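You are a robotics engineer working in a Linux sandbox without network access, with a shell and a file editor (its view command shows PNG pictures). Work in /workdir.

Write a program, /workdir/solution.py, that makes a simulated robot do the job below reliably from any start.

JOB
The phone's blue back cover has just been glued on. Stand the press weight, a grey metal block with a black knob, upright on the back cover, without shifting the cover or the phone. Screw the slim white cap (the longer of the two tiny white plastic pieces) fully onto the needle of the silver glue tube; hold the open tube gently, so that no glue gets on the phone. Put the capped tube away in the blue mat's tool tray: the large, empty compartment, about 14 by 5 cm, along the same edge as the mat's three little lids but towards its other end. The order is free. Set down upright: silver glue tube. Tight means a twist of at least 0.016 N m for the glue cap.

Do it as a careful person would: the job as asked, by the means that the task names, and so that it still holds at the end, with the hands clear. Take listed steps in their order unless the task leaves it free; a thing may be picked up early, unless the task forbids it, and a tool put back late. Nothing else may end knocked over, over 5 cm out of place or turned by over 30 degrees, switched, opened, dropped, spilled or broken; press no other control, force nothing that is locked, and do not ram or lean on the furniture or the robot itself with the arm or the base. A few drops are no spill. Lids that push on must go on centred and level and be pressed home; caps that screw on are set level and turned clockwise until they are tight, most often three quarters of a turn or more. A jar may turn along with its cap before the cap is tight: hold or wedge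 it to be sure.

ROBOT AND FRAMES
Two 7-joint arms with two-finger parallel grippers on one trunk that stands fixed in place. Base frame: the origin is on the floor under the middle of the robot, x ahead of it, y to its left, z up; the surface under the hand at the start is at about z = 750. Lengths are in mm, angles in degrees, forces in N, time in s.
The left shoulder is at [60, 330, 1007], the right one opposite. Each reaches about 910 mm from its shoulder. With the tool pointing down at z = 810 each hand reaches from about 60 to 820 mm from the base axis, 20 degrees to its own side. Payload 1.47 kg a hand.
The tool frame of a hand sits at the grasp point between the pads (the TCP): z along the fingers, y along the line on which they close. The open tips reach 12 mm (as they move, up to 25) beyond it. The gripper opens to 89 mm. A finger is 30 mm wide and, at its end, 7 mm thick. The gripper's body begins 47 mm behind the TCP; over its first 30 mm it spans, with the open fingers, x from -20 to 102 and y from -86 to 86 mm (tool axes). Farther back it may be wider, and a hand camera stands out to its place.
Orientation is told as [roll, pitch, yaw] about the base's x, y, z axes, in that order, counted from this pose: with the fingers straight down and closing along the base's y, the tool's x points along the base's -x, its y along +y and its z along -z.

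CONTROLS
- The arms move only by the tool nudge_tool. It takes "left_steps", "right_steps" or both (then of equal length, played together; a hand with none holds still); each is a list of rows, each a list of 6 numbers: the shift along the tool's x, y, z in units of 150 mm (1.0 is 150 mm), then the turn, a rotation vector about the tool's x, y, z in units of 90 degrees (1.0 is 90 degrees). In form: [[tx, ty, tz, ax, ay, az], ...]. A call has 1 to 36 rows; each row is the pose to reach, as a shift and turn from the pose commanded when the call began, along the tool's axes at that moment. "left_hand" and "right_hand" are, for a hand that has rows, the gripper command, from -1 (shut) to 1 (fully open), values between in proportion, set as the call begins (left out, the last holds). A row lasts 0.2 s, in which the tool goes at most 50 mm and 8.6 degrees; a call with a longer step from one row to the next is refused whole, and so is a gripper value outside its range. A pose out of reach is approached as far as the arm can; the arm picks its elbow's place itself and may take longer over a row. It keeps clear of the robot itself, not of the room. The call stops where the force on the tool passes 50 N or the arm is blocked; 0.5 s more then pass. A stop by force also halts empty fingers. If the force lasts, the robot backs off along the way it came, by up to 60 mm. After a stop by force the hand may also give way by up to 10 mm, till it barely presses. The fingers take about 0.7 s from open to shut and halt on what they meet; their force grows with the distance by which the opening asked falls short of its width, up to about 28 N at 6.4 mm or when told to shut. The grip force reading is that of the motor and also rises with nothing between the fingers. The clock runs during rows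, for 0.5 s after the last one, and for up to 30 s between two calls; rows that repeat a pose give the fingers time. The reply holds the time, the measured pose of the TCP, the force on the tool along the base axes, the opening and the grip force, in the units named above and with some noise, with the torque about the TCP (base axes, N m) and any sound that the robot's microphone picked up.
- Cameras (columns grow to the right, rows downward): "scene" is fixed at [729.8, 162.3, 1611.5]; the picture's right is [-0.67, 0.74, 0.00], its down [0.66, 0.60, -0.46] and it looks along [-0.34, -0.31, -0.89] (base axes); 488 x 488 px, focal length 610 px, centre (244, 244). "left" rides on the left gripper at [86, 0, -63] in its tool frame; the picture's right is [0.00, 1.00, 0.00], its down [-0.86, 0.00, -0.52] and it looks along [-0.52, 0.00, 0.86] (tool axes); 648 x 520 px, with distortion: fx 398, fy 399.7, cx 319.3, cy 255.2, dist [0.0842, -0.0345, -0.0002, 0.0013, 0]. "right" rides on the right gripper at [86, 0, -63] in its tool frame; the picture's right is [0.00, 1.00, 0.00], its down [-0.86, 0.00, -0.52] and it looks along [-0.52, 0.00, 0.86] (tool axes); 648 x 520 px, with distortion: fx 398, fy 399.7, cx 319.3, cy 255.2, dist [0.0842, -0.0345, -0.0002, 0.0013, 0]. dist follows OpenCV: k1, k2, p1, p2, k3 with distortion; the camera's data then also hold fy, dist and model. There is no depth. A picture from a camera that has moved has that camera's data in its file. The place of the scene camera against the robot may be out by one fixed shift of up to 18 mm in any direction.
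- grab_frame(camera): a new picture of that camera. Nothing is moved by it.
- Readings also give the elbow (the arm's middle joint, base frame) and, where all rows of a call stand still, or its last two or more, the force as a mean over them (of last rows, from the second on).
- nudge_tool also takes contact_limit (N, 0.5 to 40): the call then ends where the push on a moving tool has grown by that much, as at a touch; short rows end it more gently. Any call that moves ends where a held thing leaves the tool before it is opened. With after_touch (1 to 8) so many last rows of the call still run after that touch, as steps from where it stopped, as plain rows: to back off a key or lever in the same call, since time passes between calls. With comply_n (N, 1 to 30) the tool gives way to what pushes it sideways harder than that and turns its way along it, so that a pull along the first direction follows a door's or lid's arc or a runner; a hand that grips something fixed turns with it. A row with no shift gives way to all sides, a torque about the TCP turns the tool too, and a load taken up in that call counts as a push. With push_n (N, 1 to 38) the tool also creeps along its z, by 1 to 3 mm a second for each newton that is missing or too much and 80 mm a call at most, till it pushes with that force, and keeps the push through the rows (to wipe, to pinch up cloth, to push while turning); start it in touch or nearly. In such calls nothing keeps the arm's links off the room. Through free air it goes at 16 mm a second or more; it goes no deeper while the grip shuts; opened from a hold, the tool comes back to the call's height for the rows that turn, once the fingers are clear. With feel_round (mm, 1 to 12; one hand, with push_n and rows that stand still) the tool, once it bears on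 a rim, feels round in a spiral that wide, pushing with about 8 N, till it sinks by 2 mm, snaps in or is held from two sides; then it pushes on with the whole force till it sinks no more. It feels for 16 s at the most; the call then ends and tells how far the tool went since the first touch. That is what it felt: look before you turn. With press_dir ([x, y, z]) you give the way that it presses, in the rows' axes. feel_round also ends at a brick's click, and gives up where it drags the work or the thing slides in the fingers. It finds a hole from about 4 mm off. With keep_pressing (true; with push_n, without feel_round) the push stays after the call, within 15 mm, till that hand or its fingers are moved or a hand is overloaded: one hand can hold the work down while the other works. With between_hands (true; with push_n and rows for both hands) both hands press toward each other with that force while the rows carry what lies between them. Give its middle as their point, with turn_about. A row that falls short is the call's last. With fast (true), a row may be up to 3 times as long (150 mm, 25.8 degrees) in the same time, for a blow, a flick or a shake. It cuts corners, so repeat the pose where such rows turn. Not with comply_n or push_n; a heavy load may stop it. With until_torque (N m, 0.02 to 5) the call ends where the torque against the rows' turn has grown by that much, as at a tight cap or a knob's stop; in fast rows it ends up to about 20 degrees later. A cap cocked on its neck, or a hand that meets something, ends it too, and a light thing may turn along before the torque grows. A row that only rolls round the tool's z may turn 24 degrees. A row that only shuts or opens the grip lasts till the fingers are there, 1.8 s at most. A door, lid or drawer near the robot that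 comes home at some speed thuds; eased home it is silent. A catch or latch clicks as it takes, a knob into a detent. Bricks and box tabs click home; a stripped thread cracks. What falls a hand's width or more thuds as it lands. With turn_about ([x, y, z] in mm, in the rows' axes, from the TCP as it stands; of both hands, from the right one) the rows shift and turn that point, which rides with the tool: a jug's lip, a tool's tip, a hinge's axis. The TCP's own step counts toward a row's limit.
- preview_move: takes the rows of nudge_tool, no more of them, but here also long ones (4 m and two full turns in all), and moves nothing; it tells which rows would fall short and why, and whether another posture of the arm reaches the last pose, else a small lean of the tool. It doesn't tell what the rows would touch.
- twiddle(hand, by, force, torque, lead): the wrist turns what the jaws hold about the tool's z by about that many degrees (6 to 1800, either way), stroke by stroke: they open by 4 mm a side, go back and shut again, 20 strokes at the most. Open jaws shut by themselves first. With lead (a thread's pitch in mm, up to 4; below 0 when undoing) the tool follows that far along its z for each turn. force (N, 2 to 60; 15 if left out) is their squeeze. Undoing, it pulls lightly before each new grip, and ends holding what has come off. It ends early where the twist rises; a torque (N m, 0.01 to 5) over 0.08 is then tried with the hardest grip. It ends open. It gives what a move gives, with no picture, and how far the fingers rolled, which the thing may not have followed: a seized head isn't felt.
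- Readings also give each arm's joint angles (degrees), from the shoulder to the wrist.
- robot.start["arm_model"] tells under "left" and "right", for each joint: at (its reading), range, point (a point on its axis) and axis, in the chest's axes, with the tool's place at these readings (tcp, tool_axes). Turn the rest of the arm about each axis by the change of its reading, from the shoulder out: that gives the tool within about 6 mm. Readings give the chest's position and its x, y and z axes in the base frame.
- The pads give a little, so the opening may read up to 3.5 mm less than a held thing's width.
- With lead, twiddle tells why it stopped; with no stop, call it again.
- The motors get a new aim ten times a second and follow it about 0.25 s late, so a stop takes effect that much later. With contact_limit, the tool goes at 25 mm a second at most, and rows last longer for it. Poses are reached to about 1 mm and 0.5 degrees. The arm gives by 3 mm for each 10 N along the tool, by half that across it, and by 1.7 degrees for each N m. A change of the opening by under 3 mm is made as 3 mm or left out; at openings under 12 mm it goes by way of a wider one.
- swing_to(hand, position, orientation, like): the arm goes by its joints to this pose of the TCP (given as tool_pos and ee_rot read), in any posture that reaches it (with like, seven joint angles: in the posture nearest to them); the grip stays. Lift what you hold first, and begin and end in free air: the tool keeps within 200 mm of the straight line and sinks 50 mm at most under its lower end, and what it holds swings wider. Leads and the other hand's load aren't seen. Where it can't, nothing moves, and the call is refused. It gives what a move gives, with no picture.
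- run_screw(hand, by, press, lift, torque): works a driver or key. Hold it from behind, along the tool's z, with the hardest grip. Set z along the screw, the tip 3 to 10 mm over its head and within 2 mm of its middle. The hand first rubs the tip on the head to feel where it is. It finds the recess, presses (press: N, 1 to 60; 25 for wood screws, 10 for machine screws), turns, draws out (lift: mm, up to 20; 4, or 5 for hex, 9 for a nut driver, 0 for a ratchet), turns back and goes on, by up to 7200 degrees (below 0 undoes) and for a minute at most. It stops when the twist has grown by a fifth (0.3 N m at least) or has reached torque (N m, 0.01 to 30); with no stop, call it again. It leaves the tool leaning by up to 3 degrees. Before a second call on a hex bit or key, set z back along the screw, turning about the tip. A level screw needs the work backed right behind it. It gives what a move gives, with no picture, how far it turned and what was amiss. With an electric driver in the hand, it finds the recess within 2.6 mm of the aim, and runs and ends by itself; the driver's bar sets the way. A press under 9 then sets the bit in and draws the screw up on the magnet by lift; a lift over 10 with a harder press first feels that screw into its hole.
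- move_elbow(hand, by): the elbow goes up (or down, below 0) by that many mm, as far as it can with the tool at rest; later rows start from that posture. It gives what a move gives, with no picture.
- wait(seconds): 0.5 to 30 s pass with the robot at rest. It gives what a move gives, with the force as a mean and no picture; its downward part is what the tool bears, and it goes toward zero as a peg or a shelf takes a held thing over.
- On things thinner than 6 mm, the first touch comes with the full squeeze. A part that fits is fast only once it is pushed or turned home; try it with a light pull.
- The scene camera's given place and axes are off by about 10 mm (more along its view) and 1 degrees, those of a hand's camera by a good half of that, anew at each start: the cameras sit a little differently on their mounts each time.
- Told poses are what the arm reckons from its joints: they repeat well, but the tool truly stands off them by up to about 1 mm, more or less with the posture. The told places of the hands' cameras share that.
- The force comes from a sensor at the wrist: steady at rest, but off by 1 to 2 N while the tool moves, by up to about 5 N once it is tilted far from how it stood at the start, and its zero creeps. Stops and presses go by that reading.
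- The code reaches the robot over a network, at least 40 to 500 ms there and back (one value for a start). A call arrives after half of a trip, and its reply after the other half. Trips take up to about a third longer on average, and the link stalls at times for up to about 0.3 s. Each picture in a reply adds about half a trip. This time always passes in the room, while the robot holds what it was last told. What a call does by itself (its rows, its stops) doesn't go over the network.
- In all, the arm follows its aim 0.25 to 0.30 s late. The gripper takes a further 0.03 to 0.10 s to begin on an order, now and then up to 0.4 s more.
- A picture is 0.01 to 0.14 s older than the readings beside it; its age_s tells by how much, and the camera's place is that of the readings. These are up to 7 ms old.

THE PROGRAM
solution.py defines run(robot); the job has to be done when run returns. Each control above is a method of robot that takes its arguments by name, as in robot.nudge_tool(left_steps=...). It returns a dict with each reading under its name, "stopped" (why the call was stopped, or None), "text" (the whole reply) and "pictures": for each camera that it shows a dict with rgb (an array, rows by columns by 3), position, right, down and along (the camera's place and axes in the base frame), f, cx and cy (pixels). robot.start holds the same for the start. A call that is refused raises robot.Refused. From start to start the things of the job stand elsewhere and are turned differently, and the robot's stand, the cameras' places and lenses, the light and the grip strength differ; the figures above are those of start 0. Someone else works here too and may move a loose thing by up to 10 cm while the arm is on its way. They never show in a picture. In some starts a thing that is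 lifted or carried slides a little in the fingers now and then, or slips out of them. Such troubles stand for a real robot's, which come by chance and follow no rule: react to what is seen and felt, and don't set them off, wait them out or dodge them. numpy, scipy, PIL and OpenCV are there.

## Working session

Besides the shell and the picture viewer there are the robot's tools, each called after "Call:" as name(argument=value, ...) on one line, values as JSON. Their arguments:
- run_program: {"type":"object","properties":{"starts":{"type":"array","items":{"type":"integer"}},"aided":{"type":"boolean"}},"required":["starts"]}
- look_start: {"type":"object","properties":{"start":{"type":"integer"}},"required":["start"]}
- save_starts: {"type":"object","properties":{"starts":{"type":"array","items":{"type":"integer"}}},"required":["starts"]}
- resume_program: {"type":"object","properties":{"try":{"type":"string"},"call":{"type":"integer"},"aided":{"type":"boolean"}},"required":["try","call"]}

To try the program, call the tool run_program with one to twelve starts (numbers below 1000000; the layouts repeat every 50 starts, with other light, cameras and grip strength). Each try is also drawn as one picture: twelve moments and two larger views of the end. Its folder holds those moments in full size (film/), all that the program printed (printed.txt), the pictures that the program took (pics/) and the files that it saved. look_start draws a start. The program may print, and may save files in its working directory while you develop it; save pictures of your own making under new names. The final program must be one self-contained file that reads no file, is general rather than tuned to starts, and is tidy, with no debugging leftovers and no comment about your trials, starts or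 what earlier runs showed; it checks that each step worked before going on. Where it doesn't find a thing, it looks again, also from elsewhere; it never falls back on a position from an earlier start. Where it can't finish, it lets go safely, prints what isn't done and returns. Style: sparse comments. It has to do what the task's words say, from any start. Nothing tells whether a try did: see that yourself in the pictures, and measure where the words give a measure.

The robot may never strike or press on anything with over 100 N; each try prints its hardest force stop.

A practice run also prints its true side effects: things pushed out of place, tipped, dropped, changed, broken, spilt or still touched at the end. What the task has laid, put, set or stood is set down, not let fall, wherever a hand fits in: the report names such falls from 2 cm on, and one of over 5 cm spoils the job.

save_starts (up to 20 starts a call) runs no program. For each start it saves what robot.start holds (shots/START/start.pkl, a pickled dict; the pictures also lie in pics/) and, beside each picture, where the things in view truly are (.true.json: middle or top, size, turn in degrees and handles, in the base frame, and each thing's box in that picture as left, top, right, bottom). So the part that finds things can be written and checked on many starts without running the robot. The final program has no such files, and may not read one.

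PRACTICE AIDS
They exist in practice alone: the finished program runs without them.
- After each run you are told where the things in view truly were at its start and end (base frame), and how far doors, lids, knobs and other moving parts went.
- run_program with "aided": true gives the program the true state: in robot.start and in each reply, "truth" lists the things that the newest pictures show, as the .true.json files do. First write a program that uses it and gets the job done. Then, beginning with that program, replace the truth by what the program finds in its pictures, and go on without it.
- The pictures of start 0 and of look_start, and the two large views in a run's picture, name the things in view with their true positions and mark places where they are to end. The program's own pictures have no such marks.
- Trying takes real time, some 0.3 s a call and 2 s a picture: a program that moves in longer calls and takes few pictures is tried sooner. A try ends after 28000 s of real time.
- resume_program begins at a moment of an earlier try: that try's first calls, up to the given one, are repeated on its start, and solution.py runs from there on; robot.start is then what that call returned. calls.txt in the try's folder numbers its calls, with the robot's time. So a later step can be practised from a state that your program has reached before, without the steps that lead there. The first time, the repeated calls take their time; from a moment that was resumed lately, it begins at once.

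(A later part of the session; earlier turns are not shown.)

View /workdir/pics/m.png

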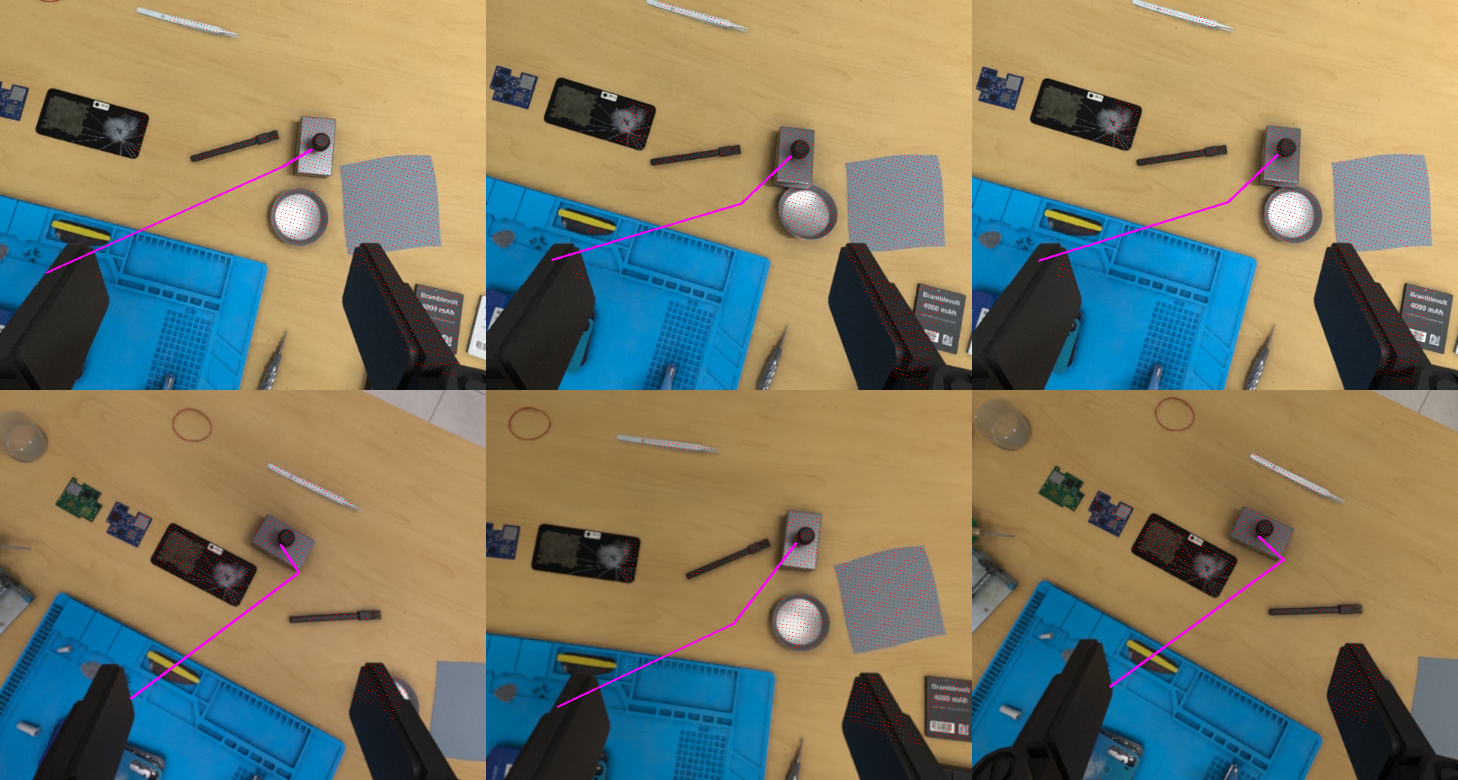

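```bash
cd /workdir; ls; wc -l src/*.py; cat src/c_job.py
```

```text
__pycache__
dev
final.py
pics
runs
shots
solution.py
src
start0
  315 src/a_core.py
  173 src/b_vision.py
  422 src/c_job.py
  910 total


# Places on the mat, from its middle: along its length towards the tray's end, and across towards the tray's edge.
TRAY = (106.0, 112.0)
WORK_SPOTS = [(140.0, across) for across in (-42.0, -20.0, 10.0, 35.0)]
PLAIN_PATCH, PLAIN_UP_TO = (-165.0, -95.0), 50.0
LOOKOUTS = [(100.0, -10.0), (-140.0, -10.0), (60.0, 240.0), (-180.0, 240.0), (290.0, 180.0)]

CAP_LEAN = 45.0
# Ways to take the lying tube: distance from its middle towards the needle, turn of the hand against it, and lean.
STANDING_PINCH = (20, 0, -12)
SHIFTING_PINCHES = [(station, turn, lean) for lean in (5, 30) for station in (10, -8, -24) for turn in (0, 180)]
# Glue flows from the open tube under a squeeze of about 6 N.
GENTLE, FIRM = 5.2, 10.0
TIGHT_TWIST = 0.05
# The standing tube rocks over if it is let go leaning back, so it is set down leaning a little to its front.
FRONT_LEAN = 0.8
TRIES = 12


def place_on(spot, along, across):
    return spot.place + along * direction(spot.angle) + across * direction(spot.angle + 90)


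def body_width(station, turn, lean):
    """The width of the tapered tube where the pads meet it in this pinch."""
    return 34.8 - 0.2 * (station + 0.3 * lean * np.cos(np.radians(turn)))


def offsets(spot, point):
    return (point - spot.place) @ np.array([direction(spot.angle), direction(spot.angle + 90)]).T


def inside(spot, size, point):
    return (abs(offsets(spot, point)) < size / 2).all()


class Job:
    def __init__(self, robot):
        readings = dict(robot.start)
        self.left, self.right = Hand(robot, "left", readings), Hand(robot, "right", readings)
        self.mat = self.tray = self.cover = self.tube = None
        self.misses = []
        self.turned = 0.0
        self.tight = self.weighted = self.checked = False

    @property
    def stowed(self):
        return bool(self.tube) and self.tube.name == STANDING[1] and inside(self.tray, TRAY_SIZE, self.tube.place)

    @property
    def work_spot(self):
        """Where the tube is stood up: within both arms' reach, with room to fall over, and clear of the weight."""
        spots = (place_on(self.mat, along + 8 * self.weighted, across) for along, across in WORK_SPOTS)
        return min(spots, key=lambda spot: abs(spot[0] - 490))

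    def grounded(self, point):
        for spot, size in ((self.cover, COVER_SIZE), (self.mat, MAT_SIZE)):
            if spot and inside(spot, size, point):
                return at_height(point, spot.place[2])
        return at_height(point, TABLE_Z)

    def find(self, view, names, near, reach):
        spots = [fit(view, name, at_height(near, MAT_Z), reach) for name in names]
        spot = best(s for s in spots if s.name not in LYING or not inside(self.cover, COVER_SIZE, s.place))
        for _ in range(2):
            if self.grounded(spot.place)[2] != spot.place[2]:
                spot = fit(view, spot.name, self.grounded(spot.place), 12, spot.angle)
        return trusted(spot)

    def seek(self, hand, names, first):
        """Looks over the table part by part, and checks from closer by what it finds."""
        for lookout in LOOKOUTS[first:] + LOOKOUTS[:first]:
            with suppress(Trouble):
                point = place_on(self.mat, *lookout)
                rough = self.find(hand.look_at(point, 430), names, point, 280)
                return self.find(hand.look_at(rough.place, 280), names, rough.place, 110)
        raise Trouble(f"the {names[0].split()[-1]} is nowhere to be seen")

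    def confirm(self, hand, spot, slack):
        now = trusted(fit(hand.look(), spot.name, spot.place, 2 * slack, spot.angle), 0.8)
        require(gap(now.place, spot.place) < slack, f"the {spot.name} has been moved")
        return now

    def survey(self):
        self.left.park()
        self.right.park()
        scene = View(self.right.call("grab_frame", camera="scene")["pictures"]["scene"])
        ahead = np.array([500.0, 0.0, MAT_Z])
        rough = fit(scene, "mat", ahead, 400)
        centre = rough.place if rough.score > MODELS["mat"].least else ahead
        for hand in (self.left, self.right):
            hand.calibrate(centre + [70, 0, 0])
            self.left.park()
        for shift in ([-25, 0, 0], [40, -120, 0], [40, 120, 0]):
            with suppress(Trouble):
                view = self.right.look_at(centre + shift, 430, heading=0, lean=31)
                mat = trusted(fit(view, "mat", centre, 200))
                self.cover = trusted(fit(view, "cover", at_height(mat.place, COVER_Z), 150))
                self.mat = mat._replace(angle=tray_side(view, mat))
                self.tray = self.mat._replace(place=place_on(self.mat, *TRAY))
                return
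        raise Trouble("the mat and the phone are nowhere to be seen")

    def find_tube(self):
        self.tube = self.seek(self.right, LYING + STANDING, 0)

    def obstacles(self):
        """Points all over the top of the phone, and of the weight once it stands there."""
        along, across = np.mgrid[-81:82:9, -42:43:7].reshape(2, -1, 1)
        weight = 24 * (abs(along) < 45) * (abs(across) < 30) + 28 * (np.hypot(along, across) < 15)
        return place_on(self.cover, along, across) + self.weighted * weight * UP

    def reach_tube(self):
        """Goes above the first pinch that is clear of the phone, within reach and has not failed there yet."""
        hand, tube = self.right, self.tube
        handy = abs(wrap(tube.angle - self.mat.angle - 180)) < 45 and offsets(self.mat, tube.place)[1] < PLAIN_UP_TO
        for pinch in [STANDING_PINCH] * int(handy) + SHIFTING_PINCHES:
            station, turn, lean = pinch
            grasp = tube.place + station * direction(tube.angle) + (fingers_below(lean) + 1.5) * UP
            failed = any(old == pinch and gap(place, grasp) < 6 for old, place in self.misses)
            if not failed and clearance([(grasp, attitude(tube.angle + turn, lean))], self.obstacles()) > 2.5:
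                self.misses.append((pinch, grasp))
                with suppress(Trouble):
                    hand.travel(grasp + 40 * UP, tube.angle + turn, lean, body_width(*pinch) + 15)
                    return pinch, grasp
        self.misses.clear()
        raise Trouble("there is no way to take hold of the tube")

    def pinch_tube(self):
        """Takes the lying tube by its body; until it is sealed, only as firmly as needed."""
        hand, force = self.right, FIRM if self.tight else GENTLE
        pinch, grasp = self.reach_tube()
        seen, between = self.confirm(hand, self.tube, 14), hand.axes[:, 1]
        hand.feel(grasp + between * (between @ (seen.place - self.tube.place)), 3)
        require(hand.place[2] < grasp[2] + 7.5, "the fingers do not get down beside the tube")
        self.confirm(hand, seen, 9)
        width = body_width(*pinch) - force / 2.8
        for _ in range(7):
            hand.grip(width)
            if 0.63 < hand.squeeze / force < 1.25:
                self.misses.clear()
                return pinch
            # An opening only just under the tube's width is driven home and dents it, so the grip eases in small steps.
            width += min((hand.squeeze - force) / 2.4, 0.6)
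            hand.grip(width + 9)
        raise Trouble("the tube is not held with the right force")

    def way_round_phone(self, place, heading):
        """Poses that take the pinched tube up, along the mat away from the phone, and only then across."""
        start, along = at_height(self.right.place, place[2]), direction(self.mat.angle)
        corner = start + along * (along @ (place - start))
        return self.right.path((start, None, None), (corner, None, None), (place, heading, None), step=12)

    def shift_tube(self, station, turn, lean):
        """Lays the pinched tube down where there is room to stand it up."""
        hand, angle = self.right, self.mat.angle + 180
        grasp = self.work_spot + (station - TAIL_STATION) * direction(angle) + (fingers_below(lean) + 1.5) * UP
        hand.follow(self.way_round_phone(grasp + 26 * UP, angle + turn))
        hand.feel(grasp, 1.5, 2)
        hand.grip(hand.width + 18)
        self.tube = None

    def stand_tube(self):
        """Tips the tube up about its tail, which stays just above the mat."""
        hand, tube, pinch = self.right, self.tube, self.pinch_tube()
        if pinch != STANDING_PINCH:
            return self.shift_tube(*pinch)
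        tail, pinched = (hand.axes.T @ (place_on(tube, station, 0) + radius * UP - hand.place) * [1, 0, 1]
                         for station, radius in ((TAIL_STATION, TAIL_RADIUS), (pinch[0], TUBE_RADIUS)))
        heading, pivot = self.mat.angle + 180, self.work_spot + (TAIL_RADIUS + 4.5) * UP
        tilted = [attitude(heading, hand.lean + tilt) for tilt in 90.5 * ease(22)]
        poses = [(pivot - axes @ tail, axes) for axes in tilted]
        hand.follow(self.way_round_phone(poses[0][0], heading) + poses)
        self.plumb(STANDING[LYING.index(tube.name)], pinched)
        if hand.holds:
            require(hand.feel(at_height(hand.place, poses[-1][0][2] - 16), 1.0, 1.3), "the tube does not touch the mat")
        hand.grip(55, 5)
        self.tube = tube._replace(place=self.grounded(hand.place + hand.axes @ pinched))
        self.observe(STANDING)

    def plumb(self, name, pinched):
        """Corrects the lean of the tube that hangs from this point of the tool frame."""
        hand, height = self.right, TUBE_LENGTH / 2 + STANDING_PINCH[0]
        for _ in range(4):
            tilt, angle = held_tube(hand.look(), name, hand.place + hand.axes @ pinched, height, hand.heading)
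            excess = tilt - FRONT_LEAN * direction(angle + 90) @ direction(hand.heading)
            require(hand.lean + excess < 87, "the tube has turned in the fingers")
            if abs(excess) < 2:
                return hand.move(hand.place, lean=hand.lean + excess / 2)
            hand.move(hand.place + 5 * UP, lean=hand.lean + excess)

    def observe(self, names):
        """Looks at the standing tube from the side, with a plain part of the mat behind its tip."""
        heading = bearing(place_on(self.mat, *PLAIN_PATCH) - self.tube.place)
        station = self.tube.place - 95 * direction(heading) + CAP_SEAT * UP
        if np.linalg.norm(self.right.place - station) > 8:
            self.right.travel(station, heading, 75, 55)
        self.tube = self.find(self.right.look(), STANDING, self.tube.place, 25)
        require(self.tube.name in names, f"the right camera shows a {self.tube.name}")

    def fetch_cap(self):
        """Picks the cap up by its closed half; returns where its mouth is in the tool frame."""
        def grasp():
            return cap.place - CAP_LENGTH / 2 * direction(cap.angle) + fingers_below(CAP_LEAN) * UP

        hand = self.left
        cap = self.seek(hand, ["cap"], 1)
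        hand.travel(grasp() + 25 * UP, cap.angle, CAP_LEAN, 22)
        cap = self.confirm(hand, cap, 6)
        hand.move(grasp() + 4 * UP, cap.angle, step=8)
        hand.feel(grasp() - 5.5 * UP, 1.0, 0.8)
        hand.move(hand.place + 0.8 * UP)
        cap = self.confirm(hand, cap, 3)
        hand.grip(0)
        require(6 < hand.width < 11, "the cap is not between the fingers")
        mouth = cap.place + CAP_LENGTH / 2 * direction(cap.angle) + CAP_RADIUS * UP
        return hand.axes.T @ (mouth - hand.place) * [1, 0, 1]

    def lower_cap(self, mouth, heading, lean):
        """Sights needle and cap with both cameras and slides the cap on; returns True if it went over the needle."""
        hand, tip = self.left, self.tube.place + TUBE_LENGTH * UP
        hand.move(tip + 22 * UP - attitude(heading, lean) @ mouth, heading, lean, step=20)
        views = [hand.look(), self.right.look()]
        nozzle = crossing(views, [sight(view, "nozzle", self.tube.place + NOZZLE_Z * UP, 10, 90) for view in views])
        eye, between = views[1].origin, hand.axes[:, 1]
        ray = sight(views[1], "mouth", hand.place + hand.axes @ mouth, 8, -90) - eye
        offset = eye + ray * (between @ (hand.place - eye)) / (between @ ray) - hand.place
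        above = at_height(nozzle, tip[2]) + 0.5 * direction(self.tube.angle + 90) - offset
        hand.settle(above + 9 * UP)
        if not hand.feel(above - 14 * UP, 1.0, 2.5):
            hand.feel(above - 26 * UP, 1.2, 0.8)
        return hand.place[2] < above[2] - 10

    def cap_tube(self):
        hand, heading, lean = self.left, self.mat.angle - 90, CAP_LEAN - 93
        self.observe(STANDING[:1])
        mouth = self.fetch_cap()
        source = (hand.place + 35 * UP, hand.heading, CAP_LEAN)
        beside_phone = self.cover.place + 75 * direction(self.mat.angle + 90) + 55 * UP
        before_tube = self.tube.place - 70 * direction(self.mat.angle) + 155 * UP
        try:
            hand.follow(hand.path(source, (beside_phone, None, None), (before_tube, heading, lean), step=30))
            self.observe(STANDING[:1])
            require(any(self.lower_cap(mouth, heading, lean) for _ in range(3)), "the cap does not go over the needle")
        except Trouble:
            if hand.holds:
                hand.follow(hand.path((at_height(hand.place, before_tube[2] + 20), None, None),
                                      (source[0] + 80 * UP, *source[1:]), source))
            raise
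        self.turned, self.tight = 0.0, False
        hand.release_cap()
        hand.move(hand.place + 25 * direction(heading) + 45 * UP, step=15)
        hand.move(at_height(hand.place - 150 * direction(self.mat.angle), CLEAR_Z), lean=0)
        hand.park()
        self.observe(STANDING[1:])

    def check_weight(self):
        view = self.right.look_at(self.cover.place, 300)
        self.cover = trusted(fit(view, "cover", self.cover.place, 110))
        weight = fit(view, "weight", self.cover.place, 30)
        self.weighted = weight.score > MODELS["weight"].least and inside(self.cover, np.array([50, 20]), weight.place)

    def clear_bend(self, weight, goal):
        """Where the weight's way to a goal should bend, so that it is carried over as few loose things as can be."""
        def risk(*leg):
            under = abs(things - offsets(weight, np.linspace(*leg, 25))[:, None]) < WEIGHT_SIZE / 2 + 4
            return gap(*leg) * (0.15 + under.all(2).any(1).mean())

        try:
            view = self.right.look_at(0.7 * weight.place + 0.3 * goal, 430)
        except Trouble:
            return weight.place
        things = offsets(weight, loose_things(view, weight.place))
        things = things[(abs(things) > WEIGHT_SIZE / 2 + 16).any(1)]
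        bends = [weight.place + length * direction(angle) for length in (50, 100, 150) for angle in range(0, 360, 15)]
        bends = [weight.place] + [bend for bend in bends if not self.tube or gap(bend, self.tube.place) > 130]
        return min(bends, key=lambda bend: risk(weight.place, bend) + risk(bend, goal))

    def carry_path(self, hand, weight, bend, beside):
        """A way onto the cover for the weight, turning it along the cover as far as reach and the tube allow."""
        def station(point, heading):
            return at_height(point, COVER_Z + 14 + KNOB_Z) - attitude(heading, hand.lean) @ knob, heading, None

        knob = hand.axes.T @ (weight.place + KNOB_Z * UP - hand.place)
        turn = wrap(self.cover.angle - weight.angle, 180)
        ends = hand.heading + np.array([turn, turn - 180 * np.sign(turn), 0.7 * turn, 0.35 * turn, 0])
        stands = self.tube and self.tube.name in STANDING
        tube = self.tube.place + np.arange(0, 113, 16)[:, None] * UP if stands else None
        for way in ((weight.place, bend, beside), (weight.place,)):
            for end in ends:
                poses = hand.path(*(station(point, hand.heading) for point in way),
                                  station(beside, end), station(self.cover.place, end), step=20)
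                clear = not stands or clearance(poses + [(poses[-1][0] - 14 * UP, poses[-1][1])], tube) > 15
                if clear and hand.reaches(poses):
                    return poses
        raise Trouble("there is no way for the weight onto the cover")

    def place_weight(self):
        self.check_weight()
        if self.weighted:
            return
        weight = self.seek(self.right, ["weight"], 2)
        beside = place_on(self.cover, 0, 90 * np.sign(offsets(self.cover, weight.place)[1]))
        bend = self.clear_bend(weight, beside)
        hand = min((self.left, self.right), key=lambda h: gap(h.shoulder, weight.place))
        if hand is self.left:
            self.right.park()
        heading = hand.outward(weight.place)
        lean = np.clip((gap(hand.shoulder, weight.place) - 650) / 4, 15, 60)
        reach = KNOB_Z * UP - attitude(heading, lean) @ [0, 0, 15]
        hand.travel(weight.place + reach + 35 * UP, heading, lean, 50)
        weight = self.confirm(hand, weight, 8)
        require(not hand.feel(weight.place + reach, 4), "the fingers do not get down beside the knob")
        weight = self.confirm(hand, weight, 6)
        poses = self.carry_path(hand, weight, bend, beside)
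        hand.grip(0)
        require(18 < hand.width < 28, "the knob is not between the fingers")
        hand.follow(poses)
        require(hand.feel(hand.place - 24 * UP, 2.5, 0.8), "the weight does not touch the cover")
        hand.move(hand.place - 1.5 * UP)
        hand.grip(50)
        hand.rise()
        self.left.park()
        self.check_weight()
        require(self.weighted, "the weight is not on the cover")

    def take_cap(self):
        """Sights the standing tube from two sides and grips its cap from above, with the pads along its tail."""
        hand, top = self.right, (CAP_SEAT + CAP_LENGTH) * UP
        outward = hand.outward(self.tube.place)
        heading = outward + min(135 + wrap(self.tube.angle - outward - 135, 180), 155)
        if gap(hand.place, self.tube.place) > 10:
            hand.travel(self.tube.place + top + 55 * UP, heading - 90, 0)
        else:
            hand.move(self.tube.place + top + 55 * UP, lean=0, step=15)
            hand.grip(OPEN)
            hand.roll(hand.heading - heading + 90)
        views = [hand.look()]
        hand.roll(-90)
        views.append(hand.look())
        spots = [self.find(view, STANDING[1:], self.tube.place, 15) for view in views]
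        self.tube = spots[0]._replace(place=crossing(views, [spot.place for spot in spots]))
        grasp = self.tube.place + 0.6 * direction(self.tube.angle + 90) + top + 8 * UP
        hand.move(grasp + 24 * UP, heading, 0, 24)
        require(not hand.feel(grasp, 1.0), "the fingers do not get down beside the cap")
        hand.settle(grasp, heading, 0)
        hand.grip(0)
        require(6 < hand.width < 11, "the cap is not between the fingers")

    def tighten(self):
        """Screws the cap down by half turns, pressing the tube onto the mat so that it does not turn along freely."""
        hand = self.right
        for _ in range(5):
            self.take_cap()
            end = hand.heading - (180 if self.turned + 180 < THREAD - 40 else 225)
            for _ in range(6):
                before = hand.heading
                stopped = hand.roll(before - end, 12, pause=4, push_n=7, until_torque=TIGHT_TWIST)
                self.turned += before - hand.heading
                self.tight = bool(stopped) and self.turned > THREAD
                if self.tight or hand.heading < end + 5:
                    break
            hand.send(np.zeros((7, 6)), push_n=2)
            hand.release_cap()
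            if self.tight:
                return
        raise Trouble("the cap does not get tight")

    def stow(self):
        hand, tray = self.right, self.tray
        self.take_cap()
        outward = hand.outward(tray.place)
        heading = outward + wrap(hand.heading + tray.angle - self.tube.angle - outward, 180)
        hand.move(hand.place + 18 * UP, step=8)
        hand.move(at_height(tray.place, hand.place[2]), heading, 0, step=25)
        require(hand.feel(hand.place - 26 * UP, 1.0, 0.9), "the tube does not touch the tray")
        hand.release_cap()
        self.tube = self.tube._replace(place=tray.place)

    def check(self):
        """A last look at both results, once the hand is away from them."""
        self.check_weight()
        self.tube = self.find(self.right.look_at(self.tray.place, 280), LYING + STANDING, self.tray.place, 60)
        self.checked = self.stowed and self.weighted

    def wanted(self):
        if not self.mat:
            return [self.survey]
        state = self.tube and self.tube.name
        return [step for step, due in ((self.find_tube, not state), (self.stand_tube, state in LYING),
                                       (self.cap_tube, state == STANDING[0]),
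                                       (self.tighten, state == STANDING[1] and not self.tight),
                                       (self.place_weight, not self.weighted),
                                       (self.stow, state == STANDING[1] and not self.stowed),
                                       (self.check, self.stowed and self.weighted and not self.checked)) if due]

    def attempt(self, step):
        try:
            step()
        except Trouble as trouble:
            print(f"{step.__name__}: {trouble}")
            for undo in (self.left.let_go, self.right.let_go, self.left.park):
                with suppress(Trouble):
                    undo()
            if step != self.place_weight:
                self.tube = None


def run(robot):
    job, tries = Job(robot), Counter()
    while steps := [step for step in job.wanted() if tries[step] < (2 * TRIES if step == job.find_tube else TRIES)]:
        tries[steps[0]] += 1
        job.attempt(steps[0])
    for hand in (job.left, job.right):
        with suppress(Trouble):
            hand.park()
    for done, task in ((job.weighted, "the weight is not on the cover"),
                       (job.tight, "the cap is not tight on the tube"),
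                       (job.stowed, "the tube is not standing in the tray")):
        if not done:
            print(f"Not done: {task}.")
```

```bash
cd /workdir; cp -r src dev/src_ctx8; cat src/a_core.py; cat src/b_vision.py | cut -c1-160; cat dev/build.sh
```

```text
"""Caps the glue tube, stands it in the mat's tool tray and stands the press weight on the phone's back cover."""
from collections import Counter, namedtuple
from contextlib import suppress

import cv2
import numpy as np
from scipy.ndimage import map_coordinates
from scipy.optimize import least_squares
from scipy.spatial.transform import Rotation

TABLE_Z, MAT_Z, COVER_Z, CLEAR_Z = 750.0, 753.0, 763.0, 975.0
UP = np.array([0.0, 0.0, 1.0])
OPEN = 88.8
FINGER_TIP, FINGER_HALF_WIDTH = 24.0, 15.0
HAND_BOXES = np.array([[[-15, -30, -47], [15, 30, 24]], [[-22, -86, -85], [45, 86, -47]],
                       [[45, -45, -100], [105, 45, -47]], [[-50, -50, -330], [50, 50, -85]]])
CAMERA_PLACE = np.array([86.0, 0.0, -63.3])
CAMERA_AXES = np.array([[0, 1, 0], [-0.856, 0, -0.517], [-0.517, 0, 0.856]]).T

Spot = namedtuple("Spot", "name place angle score")


class Trouble(Exception):
    """A step did not work out."""


def require(condition, complaint):
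    if not condition:
        raise Trouble(complaint)


def direction(angle):
    return np.array([np.cos(np.radians(angle)), np.sin(np.radians(angle)), 0.0])


def bearing(vector):
    return np.degrees(np.arctan2(vector[1], vector[0]))


def wrap(angle, period=360.0):
    return (angle + period / 2) % period - period / 2


def at_height(point, z):
    return np.array([point[0], point[1], z], float)


def gap(a, b):
    return float(np.hypot(a[0] - b[0], a[1] - b[1]))


def tool_axes(roll, pitch, yaw):
    return Rotation.from_euler("xyz", [roll, pitch, yaw], degrees=True).as_matrix() @ np.diag([-1.0, 1.0, -1.0])


def attitude(heading, lean):
    """Tool axes with the camera towards `heading` and the fingers leaning that way by `lean`."""
    return tool_axes(0, lean, heading - 180)


def fingers_below(lean):
    """How far the fingers' lowest corner lies under the TCP."""
    return FINGER_TIP * np.cos(np.radians(lean)) + FINGER_HALF_WIDTH * abs(np.sin(np.radians(lean)))


def clearance(poses, points):
    """The least distance between the points and the hand in these poses."""
    local = np.array([(points - place) @ axes for place, axes in poses])[..., None, :]
    return np.linalg.norm(local - local.clip(HAND_BOXES[:, 0], HAND_BOXES[:, 1]), axis=-1).min()


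def ease(count):
    return (1 - np.cos(np.pi * np.arange(1, count + 1) / count)) / 2


class View:
    """A picture with the pose and lens of its camera."""

    def __init__(self, picture, origin=None, axes=None):
        self.rgb = np.asarray(picture["rgb"])
        self.origin = np.array(picture["position"], float) if origin is None else origin
        self.axes = np.array([picture[k] for k in ("right", "down", "along")]).T if axes is None else axes
        self.focal = np.array([picture["f"], picture.get("fy", picture["f"])])
        self.centre = np.array([picture["cx"], picture["cy"]])
        self.dist = picture.get("dist", [0.0] * 5)
        self.features = {}

    def project(self, points):
        local = (points - self.origin) @ self.axes
        x, y = np.moveaxis(local[..., :2] / np.maximum(local[..., 2:], 1.0), -1, 0)
        k1, k2, p1, p2, k3 = self.dist
        r2 = np.minimum(x * x + y * y, 1.5)
        scale = 1 + r2 * (k1 + r2 * (k2 + r2 * k3))
        bent = [x * scale + 2 * p1 * x * y + p2 * (r2 + 2 * x * x), y * scale + p1 * (r2 + 2 * y * y) + 2 * p2 * x * y]
        return np.stack(bent, -1) * self.focal + self.centre


# Outline of a fully open finger in the tool frame: tip, back, pad's end, pad's far edge.
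FINGER_EDGES = np.array([[[15.2, 47.0, 9.8], [15.2, 50.1, 9.8]], [[15.2, 51.5, 7.8], [15.2, 51.5, -6.2]],
                         [[-11, 44.3, 10.5], [10, 44.3, 10.5]], [[-14.7, 44.3, 6.5], [-14.7, 44.3, -19.5]]])


def fit_mount(picture):
    """The hand camera's true place and axes in the tool frame, from how the open fingers appear."""
    def mount(error):
        return CAMERA_PLACE + error[:3], CAMERA_AXES @ Rotation.from_rotvec(error[3:], degrees=True).as_matrix()

    nominal = View(picture, CAMERA_PLACE, CAMERA_AXES)
    edges = np.concatenate([FINGER_EDGES, FINGER_EDGES * [1, -1, 1]])
    points = np.linspace(edges[:, 0], edges[:, 1], 10, axis=1).reshape(-1, 3)
    ends = nominal.project(edges)
    normals = (ends[:, 1] - ends[:, 0])[:, ::-1] * [1, -1]
    inside = nominal.project(np.array([[0, 47, -8.0]] * 4 + [[0, -47, -8.0]] * 4))
    normals *= (np.sign(((ends[:, 0] - inside) * normals).sum(1)) / np.linalg.norm(normals, axis=1))[:, None]
    normals = np.repeat(normals, 10, axis=0)
    light = cv2.GaussianBlur(nominal.rgb.max(2).astype(np.float32), (0, 0), 0.7)

    def sample(pixels, order):
        return map_coordinates(light, [pixels[..., 1], pixels[..., 0]], order=order, mode="nearest", prefilter=False)

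    shifts = np.stack(np.meshgrid(*[np.arange(-21, 22, 1.5)] * 3), -1).reshape(-1, 3)
    pixels = nominal.project(points - shifts[:, None])
    contrast = np.log((sample(pixels + 3.5 * normals, 0) + 15) / (sample(pixels - 3.5 * normals, 0) + 15))
    error = np.r_[shifts[contrast.clip(-0.3, 0.5).mean(1).argmax()], 0, 0, 0]
    for reach in (6, 3):
        steps = np.arange(-reach, reach, 0.1)
        pixels = View(picture, *mount(error)).project(points)
        slope = np.gradient(sample(pixels[:, None] + normals[:, None] * steps[:, None], 3), axis=1)
        seen, clear = pixels + normals * steps[slope.argmax(1)][:, None], slope.max(1) > 0.5

        def misfit(trial):
            off = ((View(picture, *mount(trial)).project(points) - seen) * normals).sum(1)
            return np.r_[off * clear / 0.5, trial[3:] / 0.3]

        fit = least_squares(misfit, error, loss="cauchy")
        error = fit.x
    return mount(error) if (clear & (abs(fit.fun[:-3]) < 2)).mean() > 0.55 else None


class Hand:
    """One arm, moved by place, heading and lean from its measured pose."""

    def __init__(self, robot, side, readings):
        self.robot, self.side, self.readings = robot, side, readings
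        self.sign = 1 if side == "left" else -1
        self.shoulder = np.array([60.0, 330.0 * self.sign, 1007.0])
        self.home = np.array([400.0, 380.0 * self.sign, 1000.0])
        self.mount = None

    def reading(self, name):
        return np.array(self.readings[f"{self.side}_{name}"], float)

    place = property(lambda self: self.reading("tool_pos"))
    axes = property(lambda self: tool_axes(*self.reading("ee_rot")))
    width = property(lambda self: float(self.reading("width")))
    squeeze = property(lambda self: float(self.reading("finger_force")))
    holds = property(lambda self: self.width > 3 and self.squeeze > 1.2)

    @property
    def heading(self):
        return self.unwrap(bearing(self.axes[:, 1]) + 90, self.place)

    @property
    def lean(self):
        return np.degrees(np.arctan2(self.axes[:, 2] @ direction(self.heading), -self.axes[2, 2]))

    def outward(self, place):
        return bearing(place - self.shoulder)

    def unwrap(self, heading, place):
        """The same heading, counted from the middle of the wrist's range."""
        return self.outward(place) + wrap(heading - self.outward(place))

    def call(self, control, **arguments):
        try:
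            reply = getattr(self.robot, control)(**arguments)
        except self.robot.Refused as refusal:
            raise Trouble(f"{control} was refused: {refusal}") from refusal
        self.readings.update(reply)
        return reply

    def send(self, rows, grip=None, **options):
        """Plays rows; returns why they were stopped, or None."""
        options[f"{self.side}_steps"] = np.array(rows, float).tolist()
        if grip is not None:
            options[f"{self.side}_hand"] = float(np.clip(2 * grip / OPEN - 1, -1, 1))
        reply = self.call("nudge_tool", **options)
        if "out of reach" in reply["text"]:
            # Makes the pose that was reached the commanded one again.
            self.call("swing_to", hand=self.side, position=(self.place + 5 * UP).tolist(),
                      orientation=self.reading("ee_rot").tolist(), like=self.reading("joint angles").tolist())
            raise Trouble(f"a pose is out of the {self.side} arm's reach")
        require("left the tool" not in (reply["stopped"] or ""), f"the {self.side} hand lost what it held")
        return reply["stopped"]

    def rows(self, poses):
        place, axes = self.place, self.axes
        return [np.r_[axes.T @ (p - place) / 150, Rotation.from_matrix(axes.T @ a).as_rotvec(degrees=True) / 90]
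                for p, a in poses]

    def reaches(self, poses, spare=20.0):
        further = [(place + spare * direction(self.outward(place)), axes) for place, axes in poses]
        rows = np.array(self.rows(further[::-1][::len(poses) // 30 + 1][::-1])).tolist()
        return "fall short" not in self.call("preview_move", **{f"{self.side}_steps": rows})["text"]

    def follow(self, poses, grip=None):
        for first in range(0, len(poses), 23):
            stopped = self.send(self.rows(poses[first:first + 23]), grip)
            require(not stopped, f"the {self.side} hand was stopped: {stopped}")

    def path(self, *stations, step=40.0):
        """Poses along straight legs through stations of place, heading and lean; None keeps the last value."""
        start, poses = np.r_[self.place, self.heading, self.lean], []
        for place, heading, lean in stations:
            heading = start[3] if heading is None else self.unwrap(heading, place)
            end = np.r_[place, heading, start[4] if lean is None else lean]
            change = end - start
            count = int(1.6 * max(np.linalg.norm(change[:3]) / step, np.linalg.norm(change[3:]) / 7.5)) + 1
            poses += [(pose[:3], attitude(*pose[3:])) for pose in start + change * ease(count)[:, None]]
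            start = end
        return poses

    def move(self, place, heading=None, lean=None, grip=None, step=40.0):
        self.follow(self.path((place, heading, lean), step=step), grip)

    def settle(self, place, heading=None, lean=None):
        for _ in range(4):
            self.move(place, heading, lean, step=10)
            if gap(self.place, place) < 0.4:
                return

    def rise(self):
        if self.place[2] < CLEAR_Z - 30:
            self.follow([(self.place + share * (CLEAR_Z - self.place[2]) * UP, self.axes) for share in ease(9)])

    def swing(self, place, heading, lean):
        """Goes by the joints, into a posture with room for the wrist."""
        outward = self.outward(place)
        posture = np.array([-self.sign * outward, 20, 0, 100, 0, 70, self.sign * wrap(heading - outward)])
        self.call("swing_to", hand=self.side, position=place.tolist(), like=posture.tolist(),
                  orientation=[0.0, float(lean), float(wrap(heading - 180))])

    def travel(self, place, heading, lean, grip=OPEN):
        """Takes the empty hand up, across and down; by way of its home if there is no direct way."""
        above = at_height(place, max(place[2], CLEAR_Z))
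        self.rise()
        try:
            self.swing(above, heading, lean)
        except Trouble:
            self.swing(self.home, -90 * self.sign, 0)
            self.swing(above, heading, lean)
        self.move(place, heading, lean, grip)

    def feel(self, place, limit, step=4.0):
        """Goes straight to a place; returns True if it is stopped by a touch, twice at the same spot."""
        for again in range(5):
            start = self.place
            count = min(int(np.linalg.norm(place - start) / step) + 1, 36)
            poses = [(p, self.axes) for p in np.linspace(start, place, count + 1)[1:]]
            if not self.send(self.rows(poses), contact_limit=limit):
                return False
            if again and np.linalg.norm(self.place - start) < 1.5:
                break
        return True

    def roll(self, angle, step=23.0, pause=0, **options):
        """Turns about the tool's z: clockwise, seen from above, for a positive angle."""
        turns = np.r_[np.zeros(pause), np.linspace(0, angle, int(abs(angle) / step) + 2)[1:]]
        return self.send([[0, 0, 0, 0, 0, turn / 90] for turn in turns], **options)

    def grip(self, width, rows=2):
        # Pads that barely touch can be told as a lost hold; the callers check the grip themselves.
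        with suppress(Trouble):
            self.send(np.zeros((rows, 6)), width)

    def release_cap(self):
        """Opens only a little at first, so that the fingers catch the standing tube if it rocks."""
        self.grip(13, 8)
        self.grip(26)

    def let_go(self):
        """Sets down what it still holds, and withdraws."""
        if self.holds:
            with suppress(Trouble):
                self.move(self.place + 8 * UP, step=8)
                self.feel(self.place - 140 * UP, 1.5)
        if self.place[2] < CLEAR_Z - 30:
            self.grip(self.width + 18)
            self.rise()

    def picture(self):
        return self.call("grab_frame", camera=self.side)["pictures"][self.side]

    def look(self):
        return View(self.picture(), self.place + self.axes @ self.mount[0], self.axes @ self.mount[1])

    def look_at(self, point, distance, heading=None, lean=None):
        heading = self.outward(point) if heading is None else heading
        lean = np.clip((gap(self.shoulder, point) - 260) / 14, 15, 45) if lean is None else lean
        self.travel(point - attitude(heading, lean) @ (CAMERA_PLACE + distance * CAMERA_AXES[:, 2]), heading, lean)
        return self.look()

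    def park(self):
        if np.linalg.norm(self.place - self.home) > 10:
            self.travel(self.home, -90 * self.sign, 0)

    def calibrate(self, backdrop):
        """Finds how the camera sits on the hand, with the fingers seen against a bright backdrop."""
        for shift in ([0, 0, -30], [-40, 30, 0], [30, -40, -50], [70, 0, 0]):
            with suppress(Trouble):
                self.travel(at_height(backdrop, CLEAR_Z) + shift, 0, 50)
                self.mount = fit_mount(self.picture())
            if self.mount:
                return
        raise Trouble(f"the {self.side} camera does not show the fingers clearly")


MAT_SIZE, COVER_SIZE, TRAY_SIZE = np.array([460.0, 300.0]), np.array([155.0, 72.0]), np.array([136.0, 45.0])
TUBE_LENGTH, TUBE_RADIUS, NOZZLE_Z, CAP_SEAT = 106.0, 13.2, 91.0, 86.0
TAIL_STATION, TAIL_RADIUS = -47.5, 5.3
CAP_LENGTH, CAP_RADIUS, THREAD = 26.0, 4.3, 540.0
WEIGHT_SIZE, KNOB_Z = np.array([80.0, 48.0]), 46.0


def rod(*rings):
    """A convex solid along x, from rings of station, half width and, if it differs, half thickness."""
    turn = np.radians(np.arange(0, 360, 15))
    return np.concatenate([np.c_[np.full(turn.size, r[0]), r[1] * np.cos(turn), r[-1] * np.sin(turn)] for r in rings])


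def block(length, width, bottom, top):
    return np.array([[x * length / 2, y * width / 2, z] for x in (-1, 1) for y in (-1, 1) for z in (bottom, top)])


def lying(solids, radius=TUBE_RADIUS):
    return [solid + radius * UP for solid in solids]


def standing(solids, foot=-TUBE_LENGTH / 2):
    return [solid[:, [1, 2, 0]] - foot * UP for solid in solids]


# The tube's back is flat: its rolled tail lies 8 mm off the needle's axis.
TAIL = rod((-21, TAIL_RADIUS), (21, TAIL_RADIUS))[:, [1, 0, 2]] + [TAIL_STATION, 0, -8]
BODY = [np.r_[rod((-42, 20, 2)) - 8 * UP, rod((25, 13.4))], TAIL]
SHOULDER = [rod((25, 13.4), (30, 4.5))]
NOZZLE = [rod((31, 3.6), (38, 3.4), (45, 1.3))]
CAP = [rod((-13, 3.2), (-12, 3.9), (8, 4.1)), rod((5, 4.0), (10, 4.9), (13, 4.9))]
FITTED_CAP = [solid * [-1, 1, 1] + [46, 0, 0] for solid in CAP]
KNOB = standing([rod((40, 12.2), (48, 12.2), (52, 9))], 0)

# A cue is a colour feature, the solids that stand out in it, and the width of the rim they are compared with.
Model = namedtuple("Model", "cues cell period least")
MODELS = {
    "mat": Model([("blue", [block(*MAT_SIZE, 0, 0)], 30)], 8.0, 180, 0.5),
    "cover": Model([("not blue", [block(158, 76, -3, 0)], 12)], 4.0, 180, 0.6),
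    "weight": Model([("grey", [block(*WEIGHT_SIZE, 0, 24)] + KNOB, 8), ("dark", KNOB, 7)], 2.5, 180, 0.58),
    "cap": Model([("pale", lying(CAP + [rod((13, 0.2), (21, 0.2))], CAP_RADIUS), 4)], 1.2, 360, 0.8),
    "mouth": Model([("pale", [rod((-10, 4), (-7, 4.1), (-3, 4.9), (0, 4.9))], 3)], 0.8, 360, 0.5),
    "nozzle": Model([("purple", [NOZZLE[0] - [38, 0, 0]], 3.5)], 0.8, 360, 0.5),
    "lying open tube": Model([("pale", lying(BODY + SHOULDER), 7), ("purple", lying(NOZZLE), 5)], 2.0, 360, 0.55),
    "lying capped tube": Model([("pale", lying(BODY + SHOULDER), 7), ("pale", lying(FITTED_CAP), 4)], 2.0, 360, 0.6),
    "standing open tube": Model([("metal", standing(BODY), 6), ("pale", standing(SHOULDER), 4),
                                 ("purple", standing(NOZZLE), 4)], 1.5, 360, 0.56),
    "standing capped tube": Model([("metal", standing(BODY), 6), ("pale", standing(SHOULDER + FITTED_CAP), 4),
                                   ("light", standing(FITTED_CAP), 4)], 1.5, 360, 0.55),
}
LYING = ["lying open tube", "lying capped tube"]
STANDING = ["standing open tube", "standing capped tube"]


def feature(view, name):
    red, green, blue = np.moveaxis(view.rgb.astype(np.float32), -1, 0)
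    low, high = view.rgb.min(2).astype(np.float32), view.rgb.max(2).astype(np.float32)
    tint = np.maximum(np.minimum(green, blue) - red, 0)
    return {"pale": lambda: low / (high + 60),
            "grey": lambda: np.maximum((low + 10) / (high + 10), 0.45),
            "metal": lambda: np.minimum(3 * low / (high + 60), 0.6) * np.clip(5 * (blue + 5) / (red + 5) - 3, 0, 1),
            "light": lambda: low / 255,
            "dark": lambda: -np.log(high + 20) / 2,
            "purple": lambda: np.clip(2 * (np.minimum(red, blue) - green) / (high + 20), 0, 0.5),
            "colour": lambda: abs(red - blue) / (high + 40),
            "blue": lambda: np.minimum(tint / (high + 20), 0.5),
            "not blue": lambda: -tint / 200}[name]()


def flatten(view, name, centre, frame, half, cell):
    """A feature of the picture, laid onto the plane through `centre` that the frame's x and y span."""
    if name not in view.features:
        view.features[name] = feature(view, name)
    blur = 0.4 * cell * view.focal[0] / np.linalg.norm(centre - view.origin)
    steps = np.arange(-half, half + 1) * cell
    pixels = view.project(centre + steps[None, :, None] * frame[:, 0] + steps[:, None, None] * frame[:, 1])
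    return cv2.remap(cv2.GaussianBlur(view.features[name], (0, 0), blur), pixels.astype(np.float32), None,
                     cv2.INTER_LINEAR, borderMode=cv2.BORDER_REPLICATE)


def compare(view, cue, place, frame, angles, span, cell):
    """How well one cue fits, for each angle and each shift of up to `span` cells."""
    name, solids, rim = cue
    level = np.mean([np.concatenate(solids)[:, 2].min(), np.concatenate(solids)[:, 2].max()])
    eye = frame.T @ (view.origin - place)
    drop = max(eye[2] - level, 1.0)
    outlines = []
    for angle in angles:
        turned = [solid @ Rotation.from_euler("z", angle, degrees=True).as_matrix().T - eye for solid in solids]
        outlines.append([(eye + rays * drop / np.maximum(-rays[:, 2:], drop / 2))[:, :2] / cell for rays in turned])
    half = int(max(abs(points).max() for outline in outlines for points in outline) + rim / cell) + 2
    seen = flatten(view, name, place + level * frame[:, 2], frame, half + span, cell)
    scores = []
    for outline in outlines:
        drawn = np.zeros((2 * half + 1,) * 2, np.uint8)
        for points in outline:
            hull = cv2.convexHull(np.round((points + half) * 16).astype(np.int32))
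            cv2.fillConvexPoly(drawn, hull, 255, cv2.LINE_AA, 4)
        mask = (cv2.distanceTransform((drawn < 128).astype(np.uint8), cv2.DIST_L2, 3) <= rim / cell).astype(np.float32)
        shape = (drawn - np.float32(drawn[mask > 0].mean())) * mask
        product, total, power = (cv2.matchTemplate(image, kernel, cv2.TM_CCORR)
                                 for image, kernel in ((seen, shape), (seen, mask), (seen**2, mask)))
        spread = np.maximum(power - total**2 / mask.sum(), 0) + mask.sum() * 0.04**2
        scores.append(product / np.sqrt(spread * (shape**2).sum()))
    return np.array(scores)


def best_fits(view, name, place, frame, angles, reach, cell, count=1):
    span = int(np.ceil(reach / cell))
    scores = np.mean([compare(view, cue, place, frame, angles, span, cell) for cue in MODELS[name].cues], 0)
    for _ in range(count):
        turn, row, column = np.unravel_index(scores.argmax(), scores.shape)
        yield Spot(name, place + frame[:, :2] @ [column - span, row - span] * cell, angles[turn], float(scores.max()))
        scores[:, max(row - 8, 0):row + 9, max(column - 8, 0):column + 9] = -1


def fit(view, name, near, reach, angle=None, frame=np.eye(3)):
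    """The best pose of a model within reach of a place, on the plane through it, coarse to fine."""
    model = MODELS[name]
    angles = np.arange(0.0, model.period, 10) if angle is None else angle + np.arange(-10.0, 11, 10)
    spots = best_fits(view, name, near, frame, angles, reach, model.cell, 4 if reach > 20 * model.cell else 1)
    for cell, turns in ((model.cell / 2, np.arange(-9, 10, 3)), (model.cell / 5, np.arange(-3, 4))):
        spots = [best(next(best_fits(view, name, s.place, frame, s.angle + turns, 6 * cell, cell)) for s in spots)]
    return spots[0]


def best(spots):
    return max(spots, key=lambda spot: spot.score)


def trusted(spot, share=1.0):
    require(spot.score >= share * MODELS[spot.name].least, f"the {spot.name} is not where it was looked for")
    return spot


def sight(view, name, near, reach, angle):
    """A point on the ray to an upright part, found on the vertical plane that faces the camera."""
    towards = direction(bearing(view.origin - near))
    return trusted(fit(view, name, near, reach, angle, np.array([np.cross(UP, towards), UP, towards]).T)).place


def crossing(views, points):
    """Where, seen from above, the rays from two cameras to these points cross."""
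    normals = np.array([direction(bearing(point - view.origin) + 90) for view, point in zip(views, points)])
    return at_height(np.linalg.solve(normals[:, :2], (normals * points).sum(1)), points[0][2])


def held_tube(view, name, pinch, height, heading):
    """How far the top of a tube, pinched at this height, leans along `heading`, and which way its tail runs."""
    def trial(tilt, angle, slide, cell):
        frame = Rotation.from_rotvec(tilt * direction(heading + 90), degrees=True).as_matrix()
        return next(best_fits(view, name, pinch - frame @ UP * (height + slide), frame, [angle], 5, cell))

    rough = [(tilt, heading + side) for tilt in np.arange(-24.0, 25, 2) for side in (-90, 90)]
    tilt, angle = max(rough, key=lambda pose: trial(*pose, 0, 0.8).score)
    fine = [(tilt + more, angle, slide) for more in np.arange(-2.4, 2.5, 0.4) for slide in (-4, 0, 4, 8, 12)]
    tilt, angle, _ = max(fine, key=lambda pose: trial(*pose, 0.35).score)
    return tilt - 0.6, angle


def loose_things(view, centre, half=50, cell=5.0):
    """Points round `centre` where neither the bare table nor the bare mat shows."""
    rows, columns = np.nonzero(flatten(view, "colour", centre, np.eye(3), half, cell) < 0.15)
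    return centre + cell * np.c_[columns - half, rows - half, 0 * rows]


def tray_side(view, mat):
    """The mat's angle, such that the edge with the compartments lies to the left of its direction."""
    frame = Rotation.from_euler("z", mat.angle, degrees=True).as_matrix()
    edges = np.hypot(*np.gradient(flatten(view, "dark", mat.place, frame, 140, 1.0)))
    return wrap(mat.angle + 180 * (edges[:60].mean() > edges[-60:].mean()))
cd /workdir; cat src/a_core.py src/b_vision.py src/c_job.py > final.py
if [ "$1" = final ]; then cp final.py solution.py; else cat final.py dev/harness.py > solution.py; for f in "$@"; do echo "FORCE.append('$f')" >> solution.py; done; fi; python3 -m py_compile solution.py && wc -l solution.py
```

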